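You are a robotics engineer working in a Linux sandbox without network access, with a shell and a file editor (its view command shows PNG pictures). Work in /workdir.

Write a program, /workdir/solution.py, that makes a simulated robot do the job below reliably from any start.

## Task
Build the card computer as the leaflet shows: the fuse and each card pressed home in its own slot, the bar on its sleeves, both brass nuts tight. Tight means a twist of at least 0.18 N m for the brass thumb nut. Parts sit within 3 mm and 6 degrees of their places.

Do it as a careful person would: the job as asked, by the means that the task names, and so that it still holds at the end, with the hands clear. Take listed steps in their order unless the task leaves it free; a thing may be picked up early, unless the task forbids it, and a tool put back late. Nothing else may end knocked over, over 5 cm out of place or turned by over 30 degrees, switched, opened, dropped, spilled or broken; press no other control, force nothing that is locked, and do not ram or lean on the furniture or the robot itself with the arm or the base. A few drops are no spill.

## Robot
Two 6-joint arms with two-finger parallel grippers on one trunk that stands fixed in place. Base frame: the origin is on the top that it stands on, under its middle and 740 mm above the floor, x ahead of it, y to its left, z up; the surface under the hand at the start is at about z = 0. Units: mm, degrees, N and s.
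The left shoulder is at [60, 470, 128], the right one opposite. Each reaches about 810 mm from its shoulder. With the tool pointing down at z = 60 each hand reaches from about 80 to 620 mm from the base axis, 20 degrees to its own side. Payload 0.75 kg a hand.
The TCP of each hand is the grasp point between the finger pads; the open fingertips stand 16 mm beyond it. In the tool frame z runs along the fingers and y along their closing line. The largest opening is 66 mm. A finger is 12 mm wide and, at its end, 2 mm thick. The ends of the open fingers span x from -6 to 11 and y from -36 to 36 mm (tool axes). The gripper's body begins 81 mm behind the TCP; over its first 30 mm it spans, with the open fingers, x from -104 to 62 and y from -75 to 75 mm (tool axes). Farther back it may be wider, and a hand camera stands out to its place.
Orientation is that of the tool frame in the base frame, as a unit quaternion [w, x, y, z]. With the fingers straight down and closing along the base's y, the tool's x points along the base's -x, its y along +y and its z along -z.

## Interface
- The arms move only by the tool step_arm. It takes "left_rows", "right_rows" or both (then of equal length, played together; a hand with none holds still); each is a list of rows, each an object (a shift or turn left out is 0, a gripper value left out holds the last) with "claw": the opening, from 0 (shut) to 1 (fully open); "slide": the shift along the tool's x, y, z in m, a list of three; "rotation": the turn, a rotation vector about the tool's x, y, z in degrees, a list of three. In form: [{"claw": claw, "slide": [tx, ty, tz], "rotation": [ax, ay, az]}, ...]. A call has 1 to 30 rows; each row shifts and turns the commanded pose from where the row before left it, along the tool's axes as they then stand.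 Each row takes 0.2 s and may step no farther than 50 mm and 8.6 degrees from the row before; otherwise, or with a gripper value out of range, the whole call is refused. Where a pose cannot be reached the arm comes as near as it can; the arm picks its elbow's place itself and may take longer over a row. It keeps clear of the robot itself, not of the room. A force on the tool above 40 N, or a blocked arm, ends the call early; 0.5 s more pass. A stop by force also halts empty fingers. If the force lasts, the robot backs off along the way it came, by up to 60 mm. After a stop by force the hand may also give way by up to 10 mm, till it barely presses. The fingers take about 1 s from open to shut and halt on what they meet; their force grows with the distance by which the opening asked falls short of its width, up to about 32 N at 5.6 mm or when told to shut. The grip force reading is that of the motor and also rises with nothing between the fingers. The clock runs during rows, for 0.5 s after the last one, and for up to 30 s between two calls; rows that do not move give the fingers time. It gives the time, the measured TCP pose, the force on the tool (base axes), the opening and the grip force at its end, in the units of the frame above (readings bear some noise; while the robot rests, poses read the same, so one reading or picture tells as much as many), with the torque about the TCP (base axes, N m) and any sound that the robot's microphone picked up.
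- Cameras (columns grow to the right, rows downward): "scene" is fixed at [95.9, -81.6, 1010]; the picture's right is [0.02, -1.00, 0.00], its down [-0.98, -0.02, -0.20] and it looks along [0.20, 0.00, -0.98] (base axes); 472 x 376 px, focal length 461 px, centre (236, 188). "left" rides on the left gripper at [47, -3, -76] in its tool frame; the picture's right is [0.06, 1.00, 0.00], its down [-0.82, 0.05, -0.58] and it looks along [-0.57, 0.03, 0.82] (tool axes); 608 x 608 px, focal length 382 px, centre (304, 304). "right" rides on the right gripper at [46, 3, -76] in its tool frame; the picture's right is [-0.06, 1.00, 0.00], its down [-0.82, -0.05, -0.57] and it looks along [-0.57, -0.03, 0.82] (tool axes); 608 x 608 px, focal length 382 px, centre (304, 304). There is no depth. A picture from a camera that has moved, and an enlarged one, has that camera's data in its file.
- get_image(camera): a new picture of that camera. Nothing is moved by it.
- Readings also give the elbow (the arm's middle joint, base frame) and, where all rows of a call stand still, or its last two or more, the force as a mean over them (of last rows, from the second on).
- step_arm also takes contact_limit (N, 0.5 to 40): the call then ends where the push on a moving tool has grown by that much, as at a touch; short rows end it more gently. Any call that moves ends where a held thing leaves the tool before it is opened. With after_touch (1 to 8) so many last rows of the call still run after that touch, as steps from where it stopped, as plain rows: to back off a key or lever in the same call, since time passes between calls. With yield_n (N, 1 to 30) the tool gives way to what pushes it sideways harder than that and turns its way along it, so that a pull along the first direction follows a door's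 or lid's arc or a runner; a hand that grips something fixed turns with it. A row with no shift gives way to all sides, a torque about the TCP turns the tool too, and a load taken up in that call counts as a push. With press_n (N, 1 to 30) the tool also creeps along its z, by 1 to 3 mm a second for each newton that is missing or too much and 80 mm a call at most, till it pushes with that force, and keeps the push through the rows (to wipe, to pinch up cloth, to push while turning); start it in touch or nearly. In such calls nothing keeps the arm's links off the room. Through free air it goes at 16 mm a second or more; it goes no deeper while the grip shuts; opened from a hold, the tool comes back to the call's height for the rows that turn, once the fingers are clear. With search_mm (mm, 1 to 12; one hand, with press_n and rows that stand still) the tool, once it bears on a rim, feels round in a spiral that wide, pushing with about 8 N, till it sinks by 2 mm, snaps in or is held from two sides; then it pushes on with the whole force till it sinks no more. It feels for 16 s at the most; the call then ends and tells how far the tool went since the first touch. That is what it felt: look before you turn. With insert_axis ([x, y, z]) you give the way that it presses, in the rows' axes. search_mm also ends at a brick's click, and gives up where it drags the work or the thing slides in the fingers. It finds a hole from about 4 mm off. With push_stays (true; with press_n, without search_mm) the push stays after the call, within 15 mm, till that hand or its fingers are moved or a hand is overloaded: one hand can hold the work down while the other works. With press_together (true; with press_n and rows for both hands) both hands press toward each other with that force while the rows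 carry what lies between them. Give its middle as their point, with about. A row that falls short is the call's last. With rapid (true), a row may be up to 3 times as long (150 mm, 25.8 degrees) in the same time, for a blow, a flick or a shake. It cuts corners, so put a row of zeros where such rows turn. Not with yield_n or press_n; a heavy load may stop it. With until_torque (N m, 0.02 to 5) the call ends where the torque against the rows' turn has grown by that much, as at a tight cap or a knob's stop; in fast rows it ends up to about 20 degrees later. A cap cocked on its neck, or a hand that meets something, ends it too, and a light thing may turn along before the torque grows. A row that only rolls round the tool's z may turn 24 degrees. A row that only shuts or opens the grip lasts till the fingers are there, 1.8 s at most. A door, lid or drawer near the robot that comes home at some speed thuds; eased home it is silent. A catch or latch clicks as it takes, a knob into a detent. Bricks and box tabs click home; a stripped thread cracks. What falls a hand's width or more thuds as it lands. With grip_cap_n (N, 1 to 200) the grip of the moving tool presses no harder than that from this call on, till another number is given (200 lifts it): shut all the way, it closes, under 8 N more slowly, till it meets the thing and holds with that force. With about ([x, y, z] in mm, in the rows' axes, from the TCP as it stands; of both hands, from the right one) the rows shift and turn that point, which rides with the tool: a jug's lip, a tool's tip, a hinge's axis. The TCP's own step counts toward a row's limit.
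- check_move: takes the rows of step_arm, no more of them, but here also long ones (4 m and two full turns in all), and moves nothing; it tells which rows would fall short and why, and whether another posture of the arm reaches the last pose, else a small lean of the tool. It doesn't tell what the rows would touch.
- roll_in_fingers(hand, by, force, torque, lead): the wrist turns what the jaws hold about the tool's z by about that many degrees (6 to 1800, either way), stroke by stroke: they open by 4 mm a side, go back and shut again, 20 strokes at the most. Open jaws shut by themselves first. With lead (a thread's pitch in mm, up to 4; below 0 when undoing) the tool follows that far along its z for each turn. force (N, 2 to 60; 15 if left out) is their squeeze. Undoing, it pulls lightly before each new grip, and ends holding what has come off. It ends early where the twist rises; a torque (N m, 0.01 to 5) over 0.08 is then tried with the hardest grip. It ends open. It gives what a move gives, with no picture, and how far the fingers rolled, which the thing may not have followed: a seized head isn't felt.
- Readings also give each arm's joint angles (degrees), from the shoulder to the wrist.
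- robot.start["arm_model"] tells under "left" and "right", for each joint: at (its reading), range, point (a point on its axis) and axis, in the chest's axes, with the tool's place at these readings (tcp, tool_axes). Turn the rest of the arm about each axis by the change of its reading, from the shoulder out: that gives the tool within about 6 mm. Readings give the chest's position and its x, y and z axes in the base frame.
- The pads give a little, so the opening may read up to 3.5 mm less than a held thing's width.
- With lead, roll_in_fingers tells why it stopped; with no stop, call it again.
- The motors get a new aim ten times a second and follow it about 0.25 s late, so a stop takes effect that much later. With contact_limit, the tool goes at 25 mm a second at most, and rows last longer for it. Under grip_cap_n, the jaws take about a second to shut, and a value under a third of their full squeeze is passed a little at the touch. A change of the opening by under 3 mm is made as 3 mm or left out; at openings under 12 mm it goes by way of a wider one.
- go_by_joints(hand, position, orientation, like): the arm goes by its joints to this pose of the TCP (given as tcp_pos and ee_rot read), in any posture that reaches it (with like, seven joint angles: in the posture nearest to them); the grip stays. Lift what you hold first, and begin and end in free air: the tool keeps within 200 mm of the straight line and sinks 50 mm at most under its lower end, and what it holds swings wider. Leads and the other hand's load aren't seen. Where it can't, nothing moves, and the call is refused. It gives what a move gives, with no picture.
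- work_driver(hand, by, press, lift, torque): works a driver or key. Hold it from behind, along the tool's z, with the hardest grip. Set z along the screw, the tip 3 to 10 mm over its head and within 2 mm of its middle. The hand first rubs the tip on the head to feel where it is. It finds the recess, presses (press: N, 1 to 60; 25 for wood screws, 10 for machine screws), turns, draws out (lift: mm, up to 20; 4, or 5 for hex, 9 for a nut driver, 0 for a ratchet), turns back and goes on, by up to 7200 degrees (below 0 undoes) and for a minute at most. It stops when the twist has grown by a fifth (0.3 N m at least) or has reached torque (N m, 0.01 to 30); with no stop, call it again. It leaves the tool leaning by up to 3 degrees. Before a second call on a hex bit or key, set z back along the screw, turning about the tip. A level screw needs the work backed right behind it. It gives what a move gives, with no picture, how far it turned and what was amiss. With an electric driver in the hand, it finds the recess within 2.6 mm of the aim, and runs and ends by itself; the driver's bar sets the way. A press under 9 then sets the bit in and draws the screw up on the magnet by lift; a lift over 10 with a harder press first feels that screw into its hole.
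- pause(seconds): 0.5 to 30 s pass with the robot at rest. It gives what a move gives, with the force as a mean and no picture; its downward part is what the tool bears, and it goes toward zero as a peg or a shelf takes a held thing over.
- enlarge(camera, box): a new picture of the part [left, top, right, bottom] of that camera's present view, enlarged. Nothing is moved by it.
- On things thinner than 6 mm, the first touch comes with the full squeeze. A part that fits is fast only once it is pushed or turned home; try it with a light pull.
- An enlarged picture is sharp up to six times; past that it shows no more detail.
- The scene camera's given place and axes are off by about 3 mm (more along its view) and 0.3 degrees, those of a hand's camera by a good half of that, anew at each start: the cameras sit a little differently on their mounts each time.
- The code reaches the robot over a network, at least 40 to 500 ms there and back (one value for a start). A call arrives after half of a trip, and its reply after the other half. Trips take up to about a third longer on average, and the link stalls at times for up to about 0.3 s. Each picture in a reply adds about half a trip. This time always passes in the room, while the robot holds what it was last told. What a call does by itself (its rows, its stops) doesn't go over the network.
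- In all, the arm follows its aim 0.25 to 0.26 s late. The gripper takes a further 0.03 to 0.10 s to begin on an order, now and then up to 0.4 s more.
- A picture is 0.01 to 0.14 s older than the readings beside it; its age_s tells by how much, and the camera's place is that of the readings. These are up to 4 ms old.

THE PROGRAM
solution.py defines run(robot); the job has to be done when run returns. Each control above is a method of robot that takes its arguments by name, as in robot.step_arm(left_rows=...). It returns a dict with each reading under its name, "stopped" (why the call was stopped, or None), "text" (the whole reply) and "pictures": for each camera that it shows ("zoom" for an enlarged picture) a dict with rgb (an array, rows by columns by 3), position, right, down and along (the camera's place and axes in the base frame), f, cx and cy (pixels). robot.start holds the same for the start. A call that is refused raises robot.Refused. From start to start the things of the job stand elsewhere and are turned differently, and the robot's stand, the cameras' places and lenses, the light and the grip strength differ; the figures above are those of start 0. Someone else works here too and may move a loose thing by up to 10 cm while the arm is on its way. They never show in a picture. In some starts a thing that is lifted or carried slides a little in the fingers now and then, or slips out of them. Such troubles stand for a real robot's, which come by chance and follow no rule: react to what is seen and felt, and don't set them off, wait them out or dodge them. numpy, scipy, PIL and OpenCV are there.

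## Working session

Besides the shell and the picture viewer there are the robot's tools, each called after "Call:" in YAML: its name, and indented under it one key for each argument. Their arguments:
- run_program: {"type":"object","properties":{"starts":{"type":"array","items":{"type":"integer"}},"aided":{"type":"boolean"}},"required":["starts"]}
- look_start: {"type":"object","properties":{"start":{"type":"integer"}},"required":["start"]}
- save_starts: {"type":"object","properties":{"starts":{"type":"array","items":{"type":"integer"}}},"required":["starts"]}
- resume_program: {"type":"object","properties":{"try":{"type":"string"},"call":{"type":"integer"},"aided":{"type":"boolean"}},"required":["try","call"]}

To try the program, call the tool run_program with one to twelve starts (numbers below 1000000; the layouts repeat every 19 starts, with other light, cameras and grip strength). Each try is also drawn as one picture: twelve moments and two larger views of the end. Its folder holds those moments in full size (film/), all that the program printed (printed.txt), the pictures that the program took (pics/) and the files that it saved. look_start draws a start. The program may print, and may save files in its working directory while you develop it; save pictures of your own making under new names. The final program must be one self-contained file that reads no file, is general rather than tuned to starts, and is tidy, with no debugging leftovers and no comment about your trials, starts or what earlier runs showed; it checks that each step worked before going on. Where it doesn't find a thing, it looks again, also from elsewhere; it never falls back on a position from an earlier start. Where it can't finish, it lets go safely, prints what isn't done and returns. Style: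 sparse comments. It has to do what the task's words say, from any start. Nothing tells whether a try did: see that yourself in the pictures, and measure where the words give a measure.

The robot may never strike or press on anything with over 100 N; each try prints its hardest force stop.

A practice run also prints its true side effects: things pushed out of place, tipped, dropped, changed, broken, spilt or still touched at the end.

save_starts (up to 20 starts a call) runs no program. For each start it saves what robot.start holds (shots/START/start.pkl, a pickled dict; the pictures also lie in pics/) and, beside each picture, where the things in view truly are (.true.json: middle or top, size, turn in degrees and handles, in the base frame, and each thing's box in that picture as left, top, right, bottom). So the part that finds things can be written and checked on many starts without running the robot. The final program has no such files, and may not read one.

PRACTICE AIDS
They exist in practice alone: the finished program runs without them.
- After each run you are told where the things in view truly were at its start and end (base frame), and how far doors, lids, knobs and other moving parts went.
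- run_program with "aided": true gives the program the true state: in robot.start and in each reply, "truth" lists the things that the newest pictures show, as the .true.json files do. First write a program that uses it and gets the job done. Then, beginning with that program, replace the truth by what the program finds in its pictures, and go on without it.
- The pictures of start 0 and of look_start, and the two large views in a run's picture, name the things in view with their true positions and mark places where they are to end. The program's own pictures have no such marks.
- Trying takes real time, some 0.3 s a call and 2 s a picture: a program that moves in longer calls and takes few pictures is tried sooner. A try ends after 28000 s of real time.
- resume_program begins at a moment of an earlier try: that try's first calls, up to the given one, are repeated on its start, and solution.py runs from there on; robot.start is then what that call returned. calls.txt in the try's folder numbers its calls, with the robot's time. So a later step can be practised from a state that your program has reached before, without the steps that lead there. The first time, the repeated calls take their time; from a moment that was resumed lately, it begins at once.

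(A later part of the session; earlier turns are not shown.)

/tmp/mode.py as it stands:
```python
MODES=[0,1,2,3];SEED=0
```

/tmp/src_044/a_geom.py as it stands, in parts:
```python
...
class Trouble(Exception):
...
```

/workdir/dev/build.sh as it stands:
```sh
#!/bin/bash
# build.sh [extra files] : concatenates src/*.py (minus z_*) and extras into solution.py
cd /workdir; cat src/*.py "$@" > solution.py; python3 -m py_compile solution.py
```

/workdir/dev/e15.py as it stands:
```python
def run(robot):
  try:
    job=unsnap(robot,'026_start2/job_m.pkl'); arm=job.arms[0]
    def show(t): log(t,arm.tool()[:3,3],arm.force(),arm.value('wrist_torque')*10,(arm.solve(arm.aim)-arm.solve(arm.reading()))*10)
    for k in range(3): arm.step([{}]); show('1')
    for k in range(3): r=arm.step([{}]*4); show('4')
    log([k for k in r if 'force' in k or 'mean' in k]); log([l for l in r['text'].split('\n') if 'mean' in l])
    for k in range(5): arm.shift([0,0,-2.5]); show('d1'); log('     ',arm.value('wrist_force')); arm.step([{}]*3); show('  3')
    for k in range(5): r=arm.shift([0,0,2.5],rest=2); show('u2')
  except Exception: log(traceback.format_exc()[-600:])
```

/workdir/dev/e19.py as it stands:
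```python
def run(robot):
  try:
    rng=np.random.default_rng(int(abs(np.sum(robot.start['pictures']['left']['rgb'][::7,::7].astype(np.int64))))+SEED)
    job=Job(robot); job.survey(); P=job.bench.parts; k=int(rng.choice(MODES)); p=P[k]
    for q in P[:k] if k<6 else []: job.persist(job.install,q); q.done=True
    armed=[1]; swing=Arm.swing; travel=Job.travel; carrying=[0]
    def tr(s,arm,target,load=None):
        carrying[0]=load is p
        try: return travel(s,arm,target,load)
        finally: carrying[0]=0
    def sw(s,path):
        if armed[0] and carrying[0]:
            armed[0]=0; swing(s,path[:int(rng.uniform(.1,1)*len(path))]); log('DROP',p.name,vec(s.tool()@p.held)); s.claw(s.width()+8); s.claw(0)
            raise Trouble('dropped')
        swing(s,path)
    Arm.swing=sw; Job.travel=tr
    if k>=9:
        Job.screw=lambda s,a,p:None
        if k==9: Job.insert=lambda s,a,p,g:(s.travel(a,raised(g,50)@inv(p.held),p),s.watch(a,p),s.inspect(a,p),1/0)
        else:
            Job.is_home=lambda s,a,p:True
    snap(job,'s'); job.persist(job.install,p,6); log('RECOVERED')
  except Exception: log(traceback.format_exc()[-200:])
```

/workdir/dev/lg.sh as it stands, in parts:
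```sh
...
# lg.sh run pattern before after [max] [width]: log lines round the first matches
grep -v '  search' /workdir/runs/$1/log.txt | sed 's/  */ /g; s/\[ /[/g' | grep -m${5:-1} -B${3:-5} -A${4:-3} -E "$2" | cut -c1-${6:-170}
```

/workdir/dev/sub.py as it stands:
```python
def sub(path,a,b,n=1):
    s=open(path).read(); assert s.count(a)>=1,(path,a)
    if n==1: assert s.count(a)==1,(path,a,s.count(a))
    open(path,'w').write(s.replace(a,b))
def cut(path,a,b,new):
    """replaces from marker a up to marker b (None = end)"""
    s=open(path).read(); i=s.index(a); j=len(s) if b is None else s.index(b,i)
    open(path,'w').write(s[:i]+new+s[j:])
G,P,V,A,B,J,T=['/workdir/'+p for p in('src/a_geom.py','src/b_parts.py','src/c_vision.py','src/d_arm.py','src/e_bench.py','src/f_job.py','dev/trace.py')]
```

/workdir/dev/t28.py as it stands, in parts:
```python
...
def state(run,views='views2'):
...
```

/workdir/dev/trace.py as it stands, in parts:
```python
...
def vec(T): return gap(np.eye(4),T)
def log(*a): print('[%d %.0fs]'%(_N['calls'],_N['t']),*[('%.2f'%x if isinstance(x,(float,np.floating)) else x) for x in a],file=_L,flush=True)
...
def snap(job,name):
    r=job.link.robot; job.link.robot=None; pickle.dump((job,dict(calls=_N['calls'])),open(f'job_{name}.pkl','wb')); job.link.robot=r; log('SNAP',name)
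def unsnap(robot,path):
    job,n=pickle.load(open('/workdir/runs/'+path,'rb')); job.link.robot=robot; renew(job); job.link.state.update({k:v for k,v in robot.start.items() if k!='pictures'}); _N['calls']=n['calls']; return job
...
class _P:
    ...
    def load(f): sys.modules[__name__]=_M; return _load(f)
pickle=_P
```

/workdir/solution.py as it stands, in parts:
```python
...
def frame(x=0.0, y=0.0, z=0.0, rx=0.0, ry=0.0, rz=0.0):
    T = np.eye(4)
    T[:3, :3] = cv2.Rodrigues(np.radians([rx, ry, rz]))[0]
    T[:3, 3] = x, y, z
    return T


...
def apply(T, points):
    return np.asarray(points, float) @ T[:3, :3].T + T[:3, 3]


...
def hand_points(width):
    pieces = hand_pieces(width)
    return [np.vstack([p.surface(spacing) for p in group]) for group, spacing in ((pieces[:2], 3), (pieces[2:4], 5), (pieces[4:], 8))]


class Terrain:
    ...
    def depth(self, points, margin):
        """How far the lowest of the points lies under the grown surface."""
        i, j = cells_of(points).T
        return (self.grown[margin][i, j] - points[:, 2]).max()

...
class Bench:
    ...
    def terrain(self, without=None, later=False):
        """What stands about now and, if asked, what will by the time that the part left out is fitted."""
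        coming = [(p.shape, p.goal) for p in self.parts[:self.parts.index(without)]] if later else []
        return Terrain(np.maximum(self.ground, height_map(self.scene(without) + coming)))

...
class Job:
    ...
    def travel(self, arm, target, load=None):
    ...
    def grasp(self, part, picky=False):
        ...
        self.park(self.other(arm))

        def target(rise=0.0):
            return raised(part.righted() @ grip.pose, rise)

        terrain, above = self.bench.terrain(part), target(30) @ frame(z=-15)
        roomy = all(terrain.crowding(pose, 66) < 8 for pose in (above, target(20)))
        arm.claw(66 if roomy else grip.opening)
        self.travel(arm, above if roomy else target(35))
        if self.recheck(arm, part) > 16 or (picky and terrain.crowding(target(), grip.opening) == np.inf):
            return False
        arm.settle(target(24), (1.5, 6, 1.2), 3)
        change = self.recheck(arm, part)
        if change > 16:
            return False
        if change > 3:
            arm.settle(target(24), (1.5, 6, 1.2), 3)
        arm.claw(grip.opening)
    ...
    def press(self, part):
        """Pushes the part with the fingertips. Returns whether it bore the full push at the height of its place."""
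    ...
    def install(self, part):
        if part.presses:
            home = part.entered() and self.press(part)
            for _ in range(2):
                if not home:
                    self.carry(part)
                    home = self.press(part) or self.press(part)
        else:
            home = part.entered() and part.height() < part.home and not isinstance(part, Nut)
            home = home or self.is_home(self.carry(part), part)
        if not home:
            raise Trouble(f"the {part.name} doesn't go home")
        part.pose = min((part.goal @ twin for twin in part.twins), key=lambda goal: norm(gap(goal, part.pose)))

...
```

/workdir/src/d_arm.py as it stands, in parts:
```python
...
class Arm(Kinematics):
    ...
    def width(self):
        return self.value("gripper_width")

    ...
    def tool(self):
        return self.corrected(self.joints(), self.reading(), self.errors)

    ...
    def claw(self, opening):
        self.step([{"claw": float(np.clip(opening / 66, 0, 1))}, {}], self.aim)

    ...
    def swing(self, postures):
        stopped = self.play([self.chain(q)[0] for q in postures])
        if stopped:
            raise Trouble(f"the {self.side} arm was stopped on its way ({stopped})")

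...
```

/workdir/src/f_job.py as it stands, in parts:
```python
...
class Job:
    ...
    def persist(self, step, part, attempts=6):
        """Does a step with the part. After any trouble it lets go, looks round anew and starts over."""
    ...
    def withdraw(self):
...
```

View /workdir/runs/046_start4/x396.jpg

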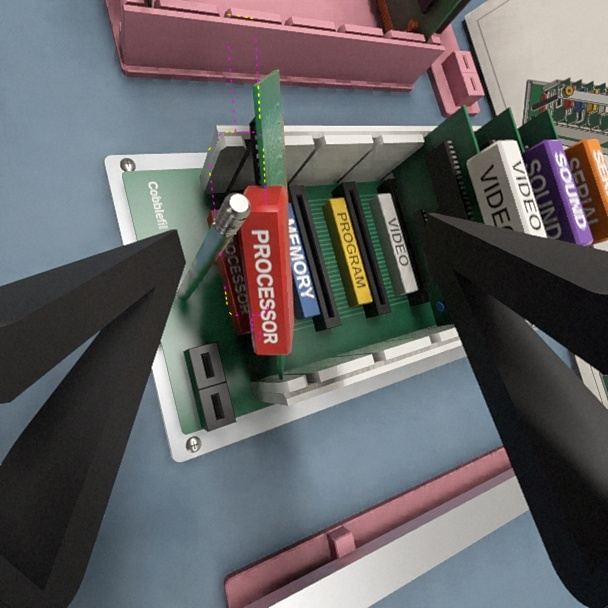

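```bash
cd /workdir; for s in 7 11 3 0; do echo "=== $s"; grep -v '  search' runs/046_start$s/log.txt | sed 's/  */ /g; s/\[ /[/g' | awk '/DROP/{p=1} p' | grep -E 'DROP|RECOV|TROUBLE|INSERT|SET DOWN|PRESS|lower|Error|hunt|plan .*(True|False)' | cut -c1-135 | head -34; done
```

```text
=== 7
[210 333s] DROP serial card [-131.9 161.9 109.4 1. 0. 3.2]
[212 335s] TROUBLE in travel dropped
[246 393s] hunt serial card 61s new (array([-195., 158., 37.]), 90)
[246 393s] plan serial card 20.97 left False pick [74.2 39.5 65.6 15.7 79.2 73.9] lean 15 put [62. 20.1 107.4 12.7 69.8 26. ] lean 20 [
[261 450s] lower 5 [-0.1 1.5 -32.8 0.8 0. -0.5] left 32.8 F 81/20 81/15 81/23 81/22 81/20 [1. 1.1]
[280 505s] lower 4 [3.7 0.5 -34.3 1.7 -0. -0.3] left 33.6 F 82/34 82/35 82/38 82/6 [-4. 1.3]
[286 513s] plan serial card 21.89 right False pick [67.1 28.6 87.4 26.6 77.3 -125. ] lean 26 put [86.5 49.8 56.2 -15.2 48.5 35.2] lean 
[303 563s] lower 6 [1.7 -3.1 -32.9 -1.1 -0.1 0.2] left 32.8 F 82/32 82/25 82/30 82/34 82/34 82/31 [-2.8 -2.2]
[311 574s] plan serial card 27.89 right False pick [67.6 29.3 86.3 25.4 78.4 -124.4] lean 26 put [86.5 49.8 56.2 -15.2 48.5 35.2] lean 
[312 588s] TROUBLE in travel no clear way for the right arm
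[348 658s] hunt serial card 28s kept (array([-193., 155., 35.]), 90)
[348 658s] plan serial card 27.76 left False pick [72.6 40.3 65.1 21.3 79.6 -107.7] lean 20 put [54.3 -1.9 141.5 41.8 36.5 -98.4] lean 
[364 715s] lower 7 [0.5 0.3 -0.4 -0.1 0.1 0.2] left 0.4 F 72/2 68/1 65/2 59/0 54/2 51/2 49/3 [0.4 -1.7]
[371 725s] SET DOWN serial card [-148. 450.8 1. 44.2 -76.5 48.2]
[386 750s] lower 10 [-0.7 0.8 -4.3 0.3 0. -0.3] left 4.2 F 58/1 56/2 49/3 42/2 36/1 28/2 21/3 19/15 18/12 19/6 [0.3 4.4]
[421 813s] hunt serial card 47s kept (array([-181., 393., 11.]), 86)
[421 813s] plan serial card 16.90 right False pick [85.1 50.3 56.5 -18.9 41.9 37.5] lean 36 put [74.3 53.6 55.1 72.8 42.1 90.5] lean 63
[435 869s] lower 5 [-0.7 0.5 -0.2 0.2 -0. 0.1] left 0.2 F 39/2 34/2 27/2 24/2 19/4 [-0.6 -4.1]
[443 881s] SET DOWN serial card [-238.6 451. 0.2 6.8 11.8 -59.7]
[459 908s] lower 10 [0. -1.3 -5.7 -0.7 -1. 0.4] left 5.8 F 106/0 103/2 96/2 89/2 81/2 74/2 71/4 70/4 70/7 70/8 [0.8 2.6]
[497 978s] hunt serial card 26s new (array([-215., 423., 8.]), 86)
[497 978s] plan serial card 19.91 right True pick [72.3 60.4 47.7 63. 49.5 -84.4] lean 56 put [46.3 9.6 110.3 -29.8 43.6 -113.2] lean 3
[511 1035s] lower 5 [-0.4 0. -0.5 -0.2 -0.1 0. ] left 0.5 F 35/1 32/2 28/2 20/3 18/2 [-0.1 0.2]
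[519 1046s] INSERT serial card
[549 1093s] lower 15 [0.1 0.2 -0.1 -0. 0.2 0. ] left 0.0 F 126/3 123/3 121/3 119/4 117/2 110/2 103/3 98/7 97/11 97/11 95/15 95/17 91/18
[555 1102s] PRESS serial card
[574 1134s] lower 10 [-1.4 1. -3.9 -0. 0.4 -0.1] left 3.7 F 115/3 113/3 110/2 109/3 106/4 106/13 105/19 105/22 105/25 105/8 [4.6 3.2]
[579 1141s] RECOVERED
=== 11
[130 218s] DROP sound card [38.1 57.8 115.6 -0.9 0.5 -4.5]
[132 221s] TROUBLE in travel dropped
[167 282s] hunt sound card 36s new (array([33., 229., 11.]), 158)
[167 282s] plan sound card 8.80 left False pick [62.2 14.9 106.3 -16.2 36. -37.7] lean 24 put [82. -25.3 152.2 9.1 28.5 43.5] lean 25 [
[171 320s] TROUBLE in fetch the sound card is not where it was
[207 389s] hunt sound card 52s kept (array([33., 229., 11.]), 159)
[207 389s] plan sound card 14.79 left False pick [62.2 14.8 106.4 -16.2 35.9 -35.9] lean 24 put [82.4 -25.5 152.1 8.8 28.5 44.1] lean 2
[211 428s] TROUBLE in fetch the sound card is not where it was
[246 492s] hunt sound card 88s new (array([32., 229., 10.]), 158)
[246 492s] plan sound card 18.13 left False pick [61.8 14.2 107.5 -16.5 35.3 142.3] lean 24 put [84.2 -26.2 152.9 7.3 28. -132.9] lean 
[260 550s] lower 6 [-0.3 -0.5 0.4 -0.1 -0. 0.1] left -0.4 F 83/3 76/3 73/4 67/3 63/3 62/3 [0.1 -1. ]
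[267 560s] SET DOWN sound card [-174.4 404.2 71.8 143.8 83. -29.2]
[282 595s] lower 9 [-2.1 1. -0.4 0.2 0.1 -1. ] left 0.4 F 103/2 100/3 99/3 92/3 84/3 77/4 70/4 63/3 58/4 [0.1 -0.2]
[318 663s] hunt sound card 66s new (array([54., 221., 10.]), 128)
[318 663s] plan sound card 17.88 left False pick [59.2 42. 65.9 -5. 70.6 47.6] lean 2 put [57.7 9.4 138.7 56.8 52.9 -139.6] lean 45 [-1
[334 719s] lower 7 [-0.2 -1.2 -0.3 -0.2 -0. 0. ] left 0.3 F 43/2 38/2 31/0 29/2 25/3 22/3 21/2 [0.6 -1.7]
[342 731s] SET DOWN sound card [-147.1 405.6 1. 22.2 -82.9 24.2]
[358 762s] lower 10 [-1.1 2.3 -3.4 0.1 -0.3 -0.9] left 3.5 F 59/2 56/3 50/2 43/3 35/2 28/2 22/3 18/12 18/11 18/9 [2.1 1.5]
[393 825s] hunt program card 31s new (array([-36., 171., 24.]), 118)
[393 825s] hunt sound card 41s new (array([-200., 373., 6.]), 88)
[393 825s] TROUBLE in fetch the sound card is out of reach
[422 909s] hunt sound card 27s kept (array([-200., 371., 6.]), 88)
[422 909s] hunt program card 26s kept (array([-35., 172., 24.]), 118)
[422 909s] plan sound card 23.26 right False pick [98.5 61.3 39.4 -41.6 72.8 86.3] lean 43 put [-25.1 4.3 141. 55.3 78.2 31.1] lean 58 
[427 955s] TROUBLE in travel the right arm was stopped on its way (out of reach)
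[434 964s] TROUBLE in travel no clear way for the right arm
=== 3
[53 113s] DROP video card [5.8 25. 100.6 -0.5 -0.3 -1.3]
[55 115s] TROUBLE in travel dropped
[90 181s] hunt video card 30s new (array([-20., -8., 33.]), 109)
[90 181s] TROUBLE in fetch the video card is out of reach
[119 264s] hunt video card 60s new (array([-20., -8., 33.]), 109)
[119 264s] TROUBLE in fetch the video card is out of reach
[147 344s] hunt video card 78s kept (array([-19., -7., 32.]), 109)
[147 344s] TROUBLE in fetch the video card is out of reach
[175 423s] hunt video card 76s new (array([-20., -7., 33.]), 109)
[175 423s] TROUBLE in fetch the video card is out of reach
[203 500s] hunt video card 26s kept (array([-20., -8., 33.]), 109)
[203 500s] TROUBLE in fetch the video card is out of reach
=== 0
[135 247s] DROP sound card [48.3 96.4 102.8 -1.5 0.6 3.6]
[137 250s] TROUBLE in travel dropped
[171 313s] hunt sound card 59s new (array([9., 131., 6.]), 90)
[171 313s] TROUBLE in fetch the sound card is out of reach
[200 397s] hunt sound card 91s new (array([8., 131., 6.]), 91)
[200 397s] TROUBLE in fetch the sound card is out of reach
[228 477s] hunt sound card 73s new (array([9., 131., 6.]), 90)
[228 477s] plan sound card 21.38 right False pick [56. 43.5 65.2 16.3 57.8 -59.5] lean 20 put [22.6 19.3 110.2 -33.2 50. 101.1] lean 25
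[232 518s] plan sound card 21.53 right False pick [54.1 42.5 68.5 23.8 54.7 -65.3] lean 25 put [25. 20. 111. -39.6 51.2 107.9] lean 30 
[248 554s] lower 9 [0. -0.5 -0.2 -0.1 -0. 0.1] left 0.2 F 40/2 36/2 32/2 25/2 21/2 20/3 20/3 20/4 19/7 [-1.7 -3.8]
[256 565s] SET DOWN sound card [92. -241.8 1. 86.1 -49.7 93.9]
[272 597s] lower 10 [-0.6 0.7 -4.2 0.3 0.3 -0.3] left 4.2 F 58/2 55/2 50/2 43/2 35/2 29/3 22/2 18/9 18/8 18/7 [-1.2 0.9]
[308 665s] hunt sound card 50s kept (array([123., -301., 6.]), 88)
[308 665s] plan sound card 22.09 right False pick [35.9 28.7 113.8 -66.5 65.1 138.7] lean 57 put [43.5 7.1 125.7 -11.9 54.3 -41.8] lean
[312 708s] plan sound card 21.75 right False pick [29.2 21.9 112.5 -48. 53.8 -61.5] lean 37 put [107.1 -2.4 145.3 -52.1 39.4 115.8] lea
[331 760s] lower 10 [-0.4 0.8 -1.3 0.2 0.2 -0.3] left 1.2 F 34/2 28/2 23/2 20/2 17/2 16/6 16/8 15/10 15/10 16/6 [-1.6 -1.4]
[338 770s] SET DOWN sound card [-222.8 -86.3 71.8 40.8 -152.2 8.3]
[354 801s] lower 10 [-1.8 -2.1 -6.8 -0.5 0.5 0. ] left 6.7 F 57/3 54/2 47/2 41/2 34/2 27/2 20/3 19/19 19/13 19/5 [-5.1 -8.3]
[389 866s] hunt sound card 26s new (array([-228., -92., 6.]), 91)
[389 866s] plan sound card 14.70 right False pick [112. 3.3 149. -74.8 45. 143.8] lean 46 put [28. 24.4 107.4 -3.5 104.5 -3.3] lean 58 
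[403 923s] lower 6 [-0.3 -0.5 -0.5 -0.2 0.2 0. ] left 0.5 F 38/2 34/3 27/3 21/3 19/3 18/6 [-0.9 0.9]
[410 933s] SET DOWN sound card [-89.3 -285.8 0.2 -3.4 12.7 29.9]
[426 961s] lower 11 [-0.1 0.2 -5.3 0.1 -0.2 0.1] left 5.1 F 112/2 109/2 106/1 99/3 91/2 85/2 78/3 71/2 71/15 70/16 70/7 [2. 0.2]
[462 1028s] hunt sound card 27s new (array([-53., -261., 7.]), 85)
[462 1028s] plan sound card 15.28 right True pick [30.1 13.5 120.5 -4.7 69.7 -3.4] lean 25 put [69.7 22. 107.5 -77.7 54.4 118.5] lean 6
[478 1083s] lower 9 [0.3 -0. 0.3 0.1 -0.1 0.1] left -0.3 F 37/2 31/2 27/1 24/2 21/2 18/2 17/4 17/4 16/10 [-2. 0.4]
[485 1093s] INSERT sound card
[512 1136s] lower 15 [-0.8 -0.1 -0.1 -0. 0.2 -0. ] left -0.1 F 128/2 125/0 125/2 125/2 122/5 119/2 109/2 103/3 101/9 100/12 99/10 98/15
[518 1145s] PRESS sound card
[537 1180s] lower 11 [-0.9 0.1 -3.8 0.1 0. 0.1] left 3.4 F 116/2 112/2 107/2 105/8 105/14 105/16 105/17 105/20 105/20 105/29 105/3 [0.2
[542 1187s] RECOVERED
```

```bash
cd /workdir/dev; cat > /tmp/ed1.py <<'EOF'
from sub import *
sub(J,'''        self.travel(arm, above if roomy else target(35))
''','''        sunk = terrain.depth(apply(target(35), np.vstack(hand_points(round(grip.opening)))), 4)
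        self.travel(arm, above if roomy else target(35 + np.clip(sunk, 0, 40)))
''')
sub(J,'''                    home = self.press(part) or self.press(part)
        else:''','''                    home = self.press(part) or self.press(part)
                    if part.loose and not home:     # a keyed part that stands proud is the wrong way round
                        part.pose, part.mixups = part.pose @ frame(rz=180), []
        else:''')
EOF
PYTHONPATH=. python3 /tmp/ed1.py; cd ..; echo "MODES=[9];SEED=3" > /tmp/mode.py; dev/build.sh dev/trace.py dev/e19.py /tmp/mode.py; tail -3 solution.py
```

```text
    snap(job,'s'); job.persist(job.install,p,6); log('RECOVERED')
  except Exception: log(traceback.format_exc()[-200:])
MODES=[9];SEED=3
```

Call:
run_program:
  starts: [0,1,5,7]

```text
start 0: the program ran to its end; ended at 453 s after 200 calls; force stops 0; side effects: none; picture: runs/047_start0/film.png
truly, at the start (base frame, mm): holding bar middle [342.0, -220.0, 18.0], turned -92.0 degrees; spacer sleeve middle [456.0, 163.0, 46.0], turned 95.0 degrees; spacer sleeve middle [459.0, 117.0, 46.0], turned 95.0 degrees; processor card middle [327.0, 99.0, 44.0], turned -80.0 degrees; memory card middle [232.0, 83.0, 44.0], turned -80.0 degrees; program card middle [390.0, 110.0, 44.0], turned -80.0 degrees; video card middle [264.0, 88.0, 44.0], turned -80.0 degrees; sound card middle [359.0, 105.0, 44.0], turned -80.0 degrees; serial card middle [296.0, 94.0, 44.0], turned -80.0 degrees; green blade fuse middle [402.0, -17.0, 5.0], turned 1.0 degrees; brass thumb nut middle [102.0, -83.0, 7.0], turned -34.0 degrees; brass thumb nut middle [203.0, -318.0, 7.0], turned 169.0 degrees; pink card holder middle [312.0, 97.0, 18.0], turned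 -80.0 degrees; black thumb nut middle [335.0, 255.0, 79.0], turned -90.0 degrees; pink peg holder middle [460.0, 113.0, 13.0], turned -85.0 degrees; pink bar rest middle [342.0, -220.0, 7.0], turned -92.0 degrees
truly, at the end (base frame, mm): holding bar middle [343.0, -123.0, 28.0], turned 85.0 degrees; spacer sleeve middle [456.0, 163.0, 46.0], turned 95.0 degrees; spacer sleeve middle [459.0, 117.0, 46.0], turned 95.0 degrees; processor card middle [327.0, 99.0, 44.0], turned -80.0 degrees; memory card middle [232.0, 83.0, 44.0], turned -80.0 degrees; program card middle [390.0, 110.0, 44.0], turned -80.0 degrees; video card middle [264.0, 88.0, 44.0], turned -80.0 degrees; sound card middle [359.0, 105.0, 44.0], turned -80.0 degrees; serial card middle [296.0, 94.0, 44.0], turned -80.0 degrees; green blade fuse middle [402.0, -17.0, 5.0], turned 1.0 degrees; brass thumb nut middle [102.0, -83.0, 7.0], turned -34.0 degrees; brass thumb nut middle [203.0, -318.0, 7.0], turned 169.0 degrees; black thumb nut middle [335.0, 371.0, 79.0], turned -90.0 degrees; burnt regulator module middle [290.0, 463.0, 29.0], turned -90.0 degrees; power supply cover middle [335.0, 313.0, 53.0], turned -90.0 degrees; black thumb nut middle [335.0, 255.0, 79.0], turned -90.0 degrees
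Trouble: dropped.
Trouble: the bar is out of reach.
Trouble: the bar is out of reach.
Trouble: the bar is out of reach.
Trouble: the bar is out of reach.
Trouble: the bar is out of reach.

start 1: the program ran to its end; ended at 466 s after 199 calls; force stops 0; side effects: none; picture: runs/047_start1/film.png
truly, at the start (base frame, mm): holding bar middle [282.0, -267.0, 18.0], turned -89.0 degrees; spacer sleeve middle [382.0, 119.0, 46.0], turned 74.0 degrees; spacer sleeve middle [369.0, 74.0, 46.0], turned 74.0 degrees; processor card middle [231.0, 17.0, 44.0], turned -92.0 degrees; memory card middle [135.0, 20.0, 44.0], turned -92.0 degrees; program card middle [295.0, 14.0, 44.0], turned -92.0 degrees; video card middle [167.0, 19.0, 44.0], turned -92.0 degrees; sound card middle [263.0, 15.0, 44.0], turned -92.0 degrees; serial card middle [199.0, 18.0, 44.0], turned -92.0 degrees; green blade fuse middle [444.0, -149.0, 4.0], turned -174.0 degrees; brass thumb nut middle [420.0, -356.0, 7.0], turned 129.0 degrees; brass thumb nut middle [236.0, -366.0, 7.0], turned 38.0 degrees; black thumb nut middle [285.0, 321.0, 79.0], turned -90.0 degrees; red scrap tray middle [355.0, 432.0, 14.0], turned -90.0 degrees; pink bar rest middle [282.0, -267.0, 7.0], turned -89.0 degrees; burnt regulator module middle [240.0, 412.0, 29.0], turned -90.0 degrees
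truly, at the end (base frame, mm): holding bar middle [294.0, -178.0, 28.0], turned -91.0 degrees; spacer sleeve middle [382.0, 119.0, 46.0], turned 74.0 degrees; spacer sleeve middle [369.0, 74.0, 46.0], turned 74.0 degrees; processor card middle [231.0, 17.0, 44.0], turned -92.0 degrees; memory card middle [135.0, 20.0, 44.0], turned -92.0 degrees; program card middle [295.0, 14.0, 44.0], turned -92.0 degrees; video card middle [167.0, 19.0, 44.0], turned -92.0 degrees; sound card middle [263.0, 15.0, 44.0], turned -92.0 degrees; serial card middle [199.0, 18.0, 44.0], turned -92.0 degrees; green blade fuse middle [444.0, -149.0, 4.0], turned -174.0 degrees; brass thumb nut middle [420.0, -356.0, 7.0], turned 129.0 degrees; brass thumb nut middle [236.0, -366.0, 7.0], turned 38.0 degrees; black thumb nut middle [285.0, 321.0, 79.0], turned -90.0 degrees; burnt regulator module middle [240.0, 412.0, 29.0], turned -90.0 degrees; pink module holder middle [235.0, 415.0, 11.0], turned -90.0 degrees; power supply cover middle [285.0, 263.0, 53.0], turned -90.0 degrees
Trouble: dropped.
Trouble: the bar is out of reach.
Trouble: the bar is out of reach.
Trouble: the bar is out of reach.
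Trouble: the bar is out of reach.
Trouble: the bar is out of reach.

start 5: the program ran to its end; ended at 430 s after 199 calls; force stops 0; side effects: none; picture: runs/047_start5/film.png
truly, at the start (base frame, mm): holding bar middle [188.0, -288.0, 18.0], turned -97.0 degrees; spacer sleeve middle [346.0, 112.0, 46.0], turned 89.0 degrees; spacer sleeve middle [345.0, 66.0, 46.0], turned 89.0 degrees; processor card middle [212.0, 14.0, 44.0], turned -88.0 degrees; memory card middle [116.0, 10.0, 44.0], turned -88.0 degrees; program card middle [276.0, 16.0, 44.0], turned -88.0 degrees; video card middle [148.0, 11.0, 44.0], turned -88.0 degrees; sound card middle [244.0, 15.0, 44.0], turned -88.0 degrees; serial card middle [180.0, 13.0, 44.0], turned -88.0 degrees; green blade fuse middle [195.0, 113.0, 4.0], turned 161.0 degrees; brass thumb nut middle [15.0, -331.0, 7.0], turned -169.0 degrees; brass thumb nut middle [84.0, -167.0, 7.0], turned -34.0 degrees; pink peg holder middle [345.0, 62.0, 13.0], turned -91.0 degrees; black thumb nut middle [235.0, 205.0, 79.0], turned -90.0 degrees; computer leaflet middle [521.0, -206.0, 133.0], turned -100.0 degrees; pink bar rest middle [188.0, -288.0, 7.0], turned -97.0 degrees
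truly, at the end (base frame, mm): holding bar middle [233.0, -170.0, 26.0], turned -95.0 degrees; spacer sleeve middle [346.0, 112.0, 46.0], turned 89.0 degrees; spacer sleeve middle [345.0, 66.0, 46.0], turned 89.0 degrees; processor card middle [212.0, 14.0, 44.0], turned -88.0 degrees; memory card middle [116.0, 10.0, 44.0], turned -88.0 degrees; program card middle [276.0, 16.0, 44.0], turned -88.0 degrees; video card middle [148.0, 11.0, 44.0], turned -88.0 degrees; sound card middle [244.0, 15.0, 44.0], turned -88.0 degrees; serial card middle [180.0, 13.0, 44.0], turned -88.0 degrees; green blade fuse middle [195.0, 113.0, 4.0], turned 161.0 degrees; brass thumb nut middle [15.0, -331.0, 7.0], turned -169.0 degrees; brass thumb nut middle [84.0, -167.0, 7.0], turned -34.0 degrees; black thumb nut middle [235.0, 321.0, 79.0], turned -90.0 degrees; burnt regulator module middle [190.0, 412.0, 29.0], turned -90.0 degrees; power supply cover middle [235.0, 263.0, 53.0], turned -90.0 degrees; pink module holder middle [185.0, 415.0, 11.0], turned -90.0 degrees
Trouble: dropped.
Trouble: the bar is out of reach.
Trouble: the bar is out of reach.
Trouble: the bar is out of reach.
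Trouble: the bar is out of reach.
Trouble: the bar is out of reach.

start 7: the program ran to its end; ended at 221 s after 113 calls; force stops 0; side effects: cc bar is still touched; picture: runs/047_start7/film.png
truly, at the start (base frame, mm): holding bar middle [352.0, -353.0, 18.0], turned -97.0 degrees; spacer sleeve middle [393.0, -12.0, 46.0], turned 112.0 degrees; processor card middle [231.0, -32.0, 44.0], turned -86.0 degrees; memory card middle [135.0, -39.0, 44.0], turned -86.0 degrees; program card middle [294.0, -28.0, 44.0], turned -86.0 degrees; video card middle [167.0, -37.0, 44.0], turned -86.0 degrees; sound card middle [263.0, -30.0, 44.0], turned -86.0 degrees; serial card middle [199.0, -34.0, 44.0], turned -86.0 degrees; green blade fuse middle [542.0, -28.0, 4.0], turned -160.0 degrees; brass thumb nut middle [128.0, -186.0, 7.0], turned 82.0 degrees; brass thumb nut middle [133.0, -352.0, 7.0], turned 138.0 degrees; burnt regulator module middle [290.0, 363.0, 29.0], turned -90.0 degrees; black thumb nut middle [335.0, 271.0, 79.0], turned -90.0 degrees; pink module holder middle [285.0, 366.0, 11.0], turned -90.0 degrees; pink bar rest middle [352.0, -353.0, 7.0], turned -97.0 degrees; red scrap tray middle [405.0, 383.0, 14.0], turned -90.0 degrees
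truly, at the end (base frame, mm): holding bar middle [340.0, -198.0, 146.0], turned 91.0 degrees; spacer sleeve middle [393.0, -12.0, 46.0], turned 112.0 degrees; processor card middle [231.0, -32.0, 44.0], turned -86.0 degrees; program card middle [294.0, -28.0, 44.0], turned -86.0 degrees; video card middle [167.0, -37.0, 44.0], turned -86.0 degrees; sound card middle [263.0, -30.0, 44.0], turned -86.0 degrees; serial card middle [199.0, -34.0, 44.0], turned -86.0 degrees; green blade fuse middle [542.0, -28.0, 4.0], turned -160.0 degrees; brass thumb nut middle [128.0, -186.0, 7.0], turned 82.0 degrees; brass thumb nut middle [133.0, -352.0, 7.0], turned 138.0 degrees; pink card holder middle [216.0, -33.0, 18.0], turned -86.0 degrees; pink bar rest middle [352.0, -354.0, 7.0], turned -97.0 degrees; pink peg holder middle [395.0, -16.0, 13.0], turned -68.0 degrees; computer leaflet middle [640.0, -290.0, 133.0], turned -88.0 degrees; power supply cover middle [335.0, 213.0, 53.0], turned -90.0 degrees
Trouble: dropped.
```

```bash
cd /workdir; grep -c clutter keep/src_044/e_bench.py; for s in 76 77 78 80 81 83 84 87; do echo $s $(grep -E 'SNAP i(9|10)$' runs/044_start$s/log.txt); done; cat dev/full.py; tail -3 runs/044_start76/calls.txt | cut -c1-200; sed -n '1,3p' runs/044_start76/calls.txt | cut -c1-200; ls dev | tr '\n' ' '; grep -l unsnap dev/*.py
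```

```text
5
76 [814 1330s] SNAP i9 [863 1403s] SNAP i10
77 [807 1393s] SNAP i9 [856 1477s] SNAP i10
78 [709 1122s] SNAP i9 [762 1202s] SNAP i10
80 [739 1397s] SNAP i9 [792 1493s] SNAP i10
81 [794 1549s] SNAP i9 [869 1686s] SNAP i10
83 [739 1152s] SNAP i9 [790 1230s] SNAP i10
84 [777 1245s] SNAP i9 [862 1377s] SNAP i10
87 [687 1025s] SNAP i9 [736 1098s] SNAP i10
_run=run
_wrap(Job,'persist',lambda s,f,p,*a:snap(s,'%s%d'%('m' if f==s.move_aside else 'i',s.bench.parts.index(p))))
def run(robot):
  try: _run(robot)
  except Exception: log(traceback.format_exc()[-900:])
  log('END')
1065 1801.2 s step_arm
1066 1802.9 s step_arm
1067 1807.1 s step_arm
1 5.1 s step_arm
2 9.9 s step_arm
3 15.5 s step_arm
b2.py base0.py benches.pkl board1.pkl board2.pkl board_fit.py boards.pkl build.sh cal15.pkl cal4.pkl cal7.pkl coarse.py col.py cover.py e1.py e10.py e11.py e12.py e13.py e14.py e15.py e16.py e17.py e18.py e19.py e2.py e3.py e4.py e5.py e6.py e7.py e8.py e9.py fit.py full.py k1.py k10.py k2.py k3.py k4.py k5.py k6.py k7.py k8.py k9.py last.sh layouts.pkl lg.sh lib.py m5.py m_finger.py m_parts.py m_parts2.py m_parts3.py m_parts4.py measure.py mos.py mp.py r6.py r6b.py reach.py sfm.py show.py sm.sh sub.py t1.py t10.py t11.py t12.py t13.py t14.py t15.py t16.py t17.py t18.py t19.py t2.py t20.py t21.py t22.py t23.py t24.py t25.py t26.py t27.py t28.py t29.py t3.py t30.py t31.py t32.py t33.py t34.py t35.py t36.py t37.py t4.py t5.py t6.py t7.pkl t7.py t8.py t9.py trace.py v1.py v2.py views12.pkl views6.py dev/e12.py
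dev/e13.py
dev/e14.py
dev/e15.py
dev/trace.py
```

```bash
cd /workdir; cat > dev/e20.py <<'EOF'
def run(robot):
  import glob
  try:
    best=None
    for f in glob.glob('/workdir/runs/%s_start*/job_i%d.pkl'%(RUN,K)):
        j,n=pickle.load(open(f,'rb')); d=sum(norm(np.subtract(j.link.state[s+'_tcp_pos'],robot.start[s+'_tcp_pos'])) for s in('left','right'))
        if best is None or d<best[0]: best=d,f
    log('FROM',best); job=unsnap(robot,best[1][14:]); P=job.bench.parts; p=P[K]
    rng=np.random.default_rng(int(best[1].split('start')[1].split('/')[0])+SEED)
    armed=[1]; swing=Arm.swing; travel=Job.travel; carrying=[0]
    def tr(s,arm,target,load=None):
        carrying[0]=load is p
        try: return travel(s,arm,target,load)
        finally: carrying[0]=0
    def sw(s,path):
        if armed[0] and carrying[0]:
            armed[0]=0; swing(s,path[:int(rng.uniform(.05,1)*len(path))]); log('DROP',p.name,vec(s.tool()@p.held)); s.claw(s.width()+8); s.claw(0)
            raise Trouble('dropped')
        swing(s,path)
    Arm.swing=sw; Job.travel=tr
    snap(job,'s'); job.persist(job.install,p,ATTEMPTS); log('RECOVERED'); job.withdraw()
  except Exception: log(traceback.format_exc()[-300:])
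EOF
echo "RUN='044';K=9;SEED=0;ATTEMPTS=3" > /tmp/mode.py; dev/build.sh dev/trace.py dev/e20.py /tmp/mode.py; grep -n "unsnap" dev/e15.py | head -3
```

```text
3:    job=unsnap(robot,'026_start2/job_m.pkl'); arm=job.arms[0]
```

Call:
resume_program:
  try: "044_start76"
  call: 814

```text
start 76: the program ran to its end; ended at 1532 s after 116 calls; force stops 0; side effects: none; picture: runs/048_start76/film.png
truly, at the start (base frame, mm): holding bar middle [342.0, -220.0, 18.0], turned -92.0 degrees; spacer sleeve middle [456.0, 163.0, 46.0], turned 95.0 degrees; spacer sleeve middle [459.0, 117.0, 46.0], turned 95.0 degrees; processor card middle [327.0, 99.0, 44.0], turned -80.0 degrees; memory card middle [233.0, 83.0, 44.0], turned -80.0 degrees; program card middle [390.0, 110.0, 44.0], turned -80.0 degrees; video card middle [264.0, 88.0, 44.0], turned -80.0 degrees; sound card middle [359.0, 104.0, 44.0], turned -80.0 degrees; serial card middle [296.0, 94.0, 44.0], turned -80.0 degrees; green blade fuse middle [402.0, -18.0, 5.0], turned 1.0 degrees; brass thumb nut middle [102.0, -83.0, 7.0], turned -34.0 degrees; brass thumb nut middle [203.0, -318.0, 7.0], turned 169.0 degrees; pink card holder middle [312.0, 97.0, 18.0], turned -80.0 degrees; black thumb nut middle [335.0, 255.0, 79.0], turned -90.0 degrees; pink bar rest middle [342.0, -220.0, 7.0], turned -92.0 degrees; pink peg holder middle [460.0, 113.0, 13.0], turned -85.0 degrees
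truly, at the end (base frame, mm): holding bar middle [340.0, -97.0, 98.0], turned -90.0 degrees; spacer sleeve middle [228.0, -97.0, 50.0], turned -33.0 degrees; spacer sleeve middle [452.0, -97.0, 50.0], turned 173.0 degrees; processor card middle [260.0, -98.0, 52.0], turned -90.0 degrees; memory card middle [292.0, -98.0, 52.0], turned -90.0 degrees; program card middle [324.0, -97.0, 52.0], turned -90.0 degrees; video card middle [356.0, -98.0, 52.0], turned -90.0 degrees; sound card middle [388.0, -98.0, 52.0], turned -90.0 degrees; serial card middle [420.0, -97.0, 52.0], turned -90.0 degrees; green blade fuse middle [228.0, -140.0, 30.0], turned 90.0 degrees; brass thumb nut middle [102.0, -83.0, 7.0], turned -34.0 degrees; brass thumb nut middle [203.0, -318.0, 7.0], turned 169.0 degrees; black thumb nut middle [335.0, 371.0, 79.0], turned -90.0 degrees; burnt regulator module middle [290.0, 462.0, 29.0], turned -90.0 degrees; power supply cover middle [335.0, 313.0, 53.0], turned -90.0 degrees; black thumb nut middle [335.0, 255.0, 79.0], turned -90.0 degrees
Trouble: dropped.
```

Call:
resume_program:
  try: "044_start78"
  call: 709

```text
start 78: the program ran to its end; ended at 1365 s after 137 calls; force stops 0; side effects: none; picture: runs/049_start78/film.png
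truly, at the start (base frame, mm): holding bar middle [286.0, -262.0, 18.0], turned -98.0 degrees; spacer sleeve middle [436.0, 133.0, 46.0], turned 79.0 degrees; spacer sleeve middle [427.0, 88.0, 46.0], turned 79.0 degrees; processor card middle [289.0, 90.0, 44.0], turned -102.0 degrees; memory card middle [195.0, 110.0, 44.0], turned -102.0 degrees; program card middle [352.0, 78.0, 44.0], turned -102.0 degrees; video card middle [226.0, 103.0, 44.0], turned -102.0 degrees; sound card middle [320.0, 84.0, 44.0], turned -102.0 degrees; serial card middle [258.0, 97.0, 44.0], turned -102.0 degrees; green blade fuse middle [217.0, -183.0, 4.0], turned 0.0 degrees; brass thumb nut middle [134.0, -161.0, 7.0], turned 100.0 degrees; brass thumb nut middle [161.0, -51.0, 7.0], turned -51.0 degrees; black thumb nut middle [335.0, 371.0, 79.0], turned -90.0 degrees; burnt regulator module middle [290.0, 462.0, 29.0], turned -90.0 degrees; pink module holder middle [285.0, 465.0, 11.0], turned -90.0 degrees; power supply cover middle [335.0, 313.0, 53.0], turned -90.0 degrees
truly, at the end (base frame, mm): holding bar middle [339.0, -98.0, 94.0], turned -90.0 degrees; spacer sleeve middle [228.0, -97.0, 50.0], turned -34.0 degrees; spacer sleeve middle [452.0, -97.0, 50.0], turned -175.0 degrees; processor card middle [260.0, -98.0, 52.0], turned -90.0 degrees; memory card middle [292.0, -97.0, 52.0], turned -90.0 degrees; program card middle [324.0, -97.0, 52.0], turned -90.0 degrees; video card middle [356.0, -98.0, 52.0], turned -90.0 degrees; sound card middle [388.0, -98.0, 52.0], turned -90.0 degrees; serial card middle [420.0, -98.0, 52.0], turned -90.0 degrees; green blade fuse middle [228.0, -139.0, 30.0], turned 90.0 degrees; brass thumb nut middle [134.0, -161.0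, 7.0], turned 100.0 degrees; brass thumb nut middle [161.0, -51.0, 7.0], turned -51.0 degrees; black thumb nut middle [335.0, 371.0, 79.0], turned -90.0 degrees; burnt regulator module middle [290.0, 462.0, 29.0], turned -90.0 degrees; power supply cover middle [335.0, 313.0, 53.0], turned -90.0 degrees; power supply chassis middle [335.0, 313.0, 42.0], turned -90.0 degrees
Trouble: dropped.
```

Call:
resume_program:
  try: "044_start83"
  call: 739

```text
start 83: the program ran to its end; ended at 1329 s after 90 calls; force stops 0; side effects: none; picture: runs/050_start83/film.png
truly, at the start (base frame, mm): holding bar middle [352.0, -353.0, 18.0], turned -97.0 degrees; spacer sleeve middle [376.0, 31.0, 46.0], turned 112.0 degrees; spacer sleeve middle [393.0, -12.0, 46.0], turned 112.0 degrees; processor card middle [231.0, -32.0, 44.0], turned -86.0 degrees; memory card middle [135.0, -39.0, 44.0], turned -86.0 degrees; program card middle [294.0, -28.0, 44.0], turned -86.0 degrees; video card middle [167.0, -37.0, 44.0], turned -86.0 degrees; sound card middle [263.0, -30.0, 44.0], turned -86.0 degrees; serial card middle [199.0, -34.0, 44.0], turned -86.0 degrees; brass thumb nut middle [128.0, -186.0, 7.0], turned 82.0 degrees; red scrap tray middle [405.0, 383.0, 14.0], turned -90.0 degrees; burnt regulator module middle [290.0, 363.0, 29.0], turned -90.0 degrees; black thumb nut middle [335.0, 271.0, 79.0], turned -90.0 degrees; pink bar rest middle [352.0, -353.0, 7.0], turned -97.0 degrees; pink module holder middle [285.0, 366.0, 11.0], turned -90.0 degrees; computer leaflet middle [640.0, -290.0, 133.0], turned -88.0 degrees
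truly, at the end (base frame, mm): holding bar middle [359.0, -314.0, 4.0], turned -96.0 degrees; spacer sleeve middle [228.0, -197.0, 50.0], turned 127.0 degrees; spacer sleeve middle [452.0, -197.0, 50.0], turned 86.0 degrees; processor card middle [260.0, -198.0, 52.0], turned -90.0 degrees; memory card middle [292.0, -198.0, 52.0], turned -90.0 degrees; program card middle [324.0, -198.0, 52.0], turned -90.0 degrees; video card middle [356.0, -197.0, 52.0], turned -90.0 degrees; sound card middle [388.0, -197.0, 52.0], turned -90.0 degrees; serial card middle [420.0, -197.0, 52.0], turned -90.0 degrees; green blade fuse middle [228.0, -240.0, 30.0], turned 90.0 degrees; brass thumb nut middle [133.0, -352.0, 7.0], turned 138.0 degrees; burnt regulator module middle [290.0, 363.0, 29.0], turned -90.0 degrees; black thumb nut middle [335.0, 271.0, 79.0], turned -90.0 degrees; pink module holder middle [285.0, 366.0, 11.0], turned -90.0 degrees; power supply cover middle [335.0, 213.0, 53.0], turned -90.0 degrees; pink bar rest middle [352.0, -353.0, 7.0], turned -97.0 degrees
Trouble: dropped.
Trouble: the bar is out of reach.
Trouble: the bar is out of reach.
```

Call:
resume_program:
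  try: "044_start87"
  call: 687

```text
start 87: the program ran to its end; ended at 1195 s after 89 calls; force stops 0; side effects: none; picture: runs/051_start87/film.png
truly, at the start (base frame, mm): holding bar middle [290.0, -322.0, 18.0], turned -90.0 degrees; spacer sleeve middle [356.0, 22.0, 46.0], turned 109.0 degrees; spacer sleeve middle [371.0, -21.0, 46.0], turned 109.0 degrees; processor card middle [221.0, 3.0, 44.0], turned -104.0 degrees; memory card middle [127.0, 26.0, 44.0], turned -104.0 degrees; program card middle [283.0, -12.0, 44.0], turned -104.0 degrees; video card middle [159.0, 18.0, 44.0], turned -104.0 degrees; sound card middle [252.0, -4.0, 44.0], turned -104.0 degrees; serial card middle [190.0, 11.0, 44.0], turned -104.0 degrees; green blade fuse middle [396.0, -376.0, 4.0], turned 21.0 degrees; brass thumb nut middle [101.0, -283.0, 7.0], turned -16.0 degrees; brass thumb nut middle [137.0, -189.0, 7.0], turned 24.0 degrees; burnt regulator module middle [240.0, 363.0, 29.0], turned -90.0 degrees; black thumb nut middle [285.0, 271.0, 79.0], turned -90.0 degrees; red scrap tray middle [355.0, 383.0, 14.0], turned -90.0 degrees; pink module holder middle [235.0, 366.0, 11.0], turned -90.0 degrees
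truly, at the end (base frame, mm): holding bar middle [300.0, -292.0, 4.0], turned 90.0 degrees; spacer sleeve middle [178.0, -198.0, 50.0], turned 12.0 degrees; spacer sleeve middle [402.0, -197.0, 50.0], turned -113.0 degrees; processor card middle [210.0, -198.0, 52.0], turned -90.0 degrees; memory card middle [242.0, -197.0, 52.0], turned -90.0 degrees; program card middle [274.0, -198.0, 52.0], turned -90.0 degrees; video card middle [306.0, -198.0, 52.0], turned -90.0 degrees; sound card middle [338.0, -198.0, 52.0], turned -90.0 degrees; serial card middle [370.0, -198.0, 52.0], turned -90.0 degrees; green blade fuse middle [178.0, -240.0, 30.0], turned 90.0 degrees; brass thumb nut middle [101.0, -283.0, 7.0], turned -16.0 degrees; brass thumb nut middle [137.0, -189.0, 7.0], turned 24.0 degrees; burnt regulator module middle [240.0, 363.0, 29.0], turned -90.0 degrees; black thumb nut middle [285.0, 271.0, 79.0], turned -90.0 degrees; pink module holder middle [235.0, 366.0, 11.0], turned -90.0 degrees; power supply cover middle [285.0, 213.0, 53.0], turned -90.0 degrees
Trouble: dropped.
Trouble: the bar is out of reach.
Trouble: the bar is out of reach.
```

```bash
cd /workdir; for r in 048_start76 049_start78 050_start83 051_start87; do echo "=== $r"; grep -v '  search' runs/$r/log.txt | sed 's/  */ /g; s/\[ /[/g' | awk '/DROP/{p=1} p' | grep -E 'DROP|RECOV|TROUBLE|INSERT|SET DOWN|PRESS|lower|Error|hunt|found|home|fit|plan .*(True|False)' | cut -c1-150 | head -20; done; ls runs/048_start76 | tail -22 | tr '\n' ' '
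```

```text
=== 048_start76
[838 1374s] DROP bar [3.7 -26.4 144.5 0.5 -0.9 -0.6]
[840 1376s] TROUBLE in travel dropped
[875 1436s] hunt bar 11s new (array([-4., -102., 13.]), 7)
[875 1436s] found bar[-4 -102 13] nut[-137 -221 9] nut[-238 14 8]
[875 1436s] plan bar 2.98 right True pick [41.3 16.4 109.4 7.6 52.9 34.9] lean 7 put [53.6 23.6 80.3 -0.9 74.6 51.8] lean 0 
[889 1474s] lower 6 [-0.3 -0.1 0.3 0.1 0.1 -0. ] left -0.3 F 45/2 40/2 36/3 29/1 27/2 26/1 [0.9 -0.3]
[894 1480s] INSERT bar
[918 1510s] lower 12 [-0.1 -0.8 -2.7 -0. 0.4 0.1] left 2.7 F 130/2 129/1 129/1 127/2 126/2 125/1 122/1 116/1 110/8 110/8 110/9 110/8 [0.3 0.7]
[926 1517s] fit f003 0.58 158 2 at [0.1 0.2 93.4 -0. 0.6 0.1]
[926 1517s] fit f004 0.34 97 1 at [0.7 0.4 95.5 -0. 0.1 -0.1]
[926 1517s] fit f005 0.68 66 1 at [-0. 0.4 90.7 -0. 0. 0.1]
[926 1517s] home True
[926 1517s] RECOVERED
=== 049_start78
[732 1166s] DROP bar [-28.4 -117.5 155.5 0.3 -0.9 -4.9]
[734 1168s] TROUBLE in travel dropped
[769 1230s] hunt bar 12s new (array([-27., -117., 5.]), 1)
[769 1230s] found bar[-27 -117 5] nut[-205 -63 8] nut[-179 47 8]
[769 1230s] plan bar 3.09 right True pick [45.6 12.8 116.8 -0.5 48.3 50.4] lean 1 put [53.8 23.6 80.3 -1.6 74.8 53.3] lean 0 
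[784 1271s] lower 7 [0.1 -0.6 -0.3 0.1 0. 0.1] left 0.3 F 38/1 34/2 30/2 25/3 22/2 19/2 17/2 [0.4 -0.5]
[789 1277s] INSERT bar
[807 1306s] lower 7 [-1.3 0.1 -19. 0.1 0.4 0. ] left 19.0 F 132/2 128/2 125/3 125/6 125/6 125/6 125/6 [0.3 -1. ]
[834 1344s] lower 12 [1.1 0.6 -0.4 0.3 -0.5 0. ] left 0.4 F 135/2 132/1 129/2 127/2 125/1 122/2 114/1 113/14 113/5 113/8 113/7 107/1 [0.3 0.4]
[842 1351s] fit f005 0.89 162 2 at [-0.2 -0.2 90.1 0. -0. -180. ]
[842 1351s] home True
[842 1351s] RECOVERED
=== 050_start83
[763 1197s] DROP bar [17. -117.4 150. -0.5 -1. -6.7]
[765 1200s] TROUBLE in travel dropped
[800 1260s] hunt bar 12s new (array([182., 334., 15.]), 141)
[800 1260s] found bar[182 334 15] nut[-212 12 9] nut[-208 -155 9]
[800 1260s] TROUBLE in fetch the bar is out of reach
[829 1329s] hunt bar 12s new (array([178., 353., 18.]), 40)
[829 1329s] found bar[178 353 18] nut[-207 -155 9] nut[-212 11 10]
[829 1329s] TROUBLE in fetch the bar is out of reach
 snap(job,'s'); job.persist(job.install,p,ATTEMPTS); log('RECOVERED'); job.withdraw()
=== 051_start87
[710 1068s] DROP bar [7.6 -51.8 146.6 -0.1 -1.2 -0.6]
[712 1070s] TROUBLE in travel dropped
[747 1128s] hunt bar 11s new (array([10., -94., 4.]), 1)
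[747 1128s] found bar[10 -94 4] nut[-189 -85 9] nut[-153 9 9]
[747 1128s] TROUBLE in fetch the bar is out of reach
[776 1195s] hunt bar 11s new (array([11., -94., 4.]), 1)
[776 1195s] found bar[11 -94 4] nut[-189 -85 9] nut[-153 9 9]
[776 1195s] TROUBLE in fetch the bar is out of reach
 snap(job,'s'); job.persist(job.install,p,ATTEMPTS); log('RECOVERED'); job.withdraw()
c879.jpg c882.jpg calls.txt f001.jpg f001.pkl f002.jpg f002.pkl f003.jpg f003.pkl f004.jpg f004.pkl f005.jpg f005.pkl film film.png job_s.pkl joints.txt log.txt pics printed.txt solution.py views1.pkl 
```

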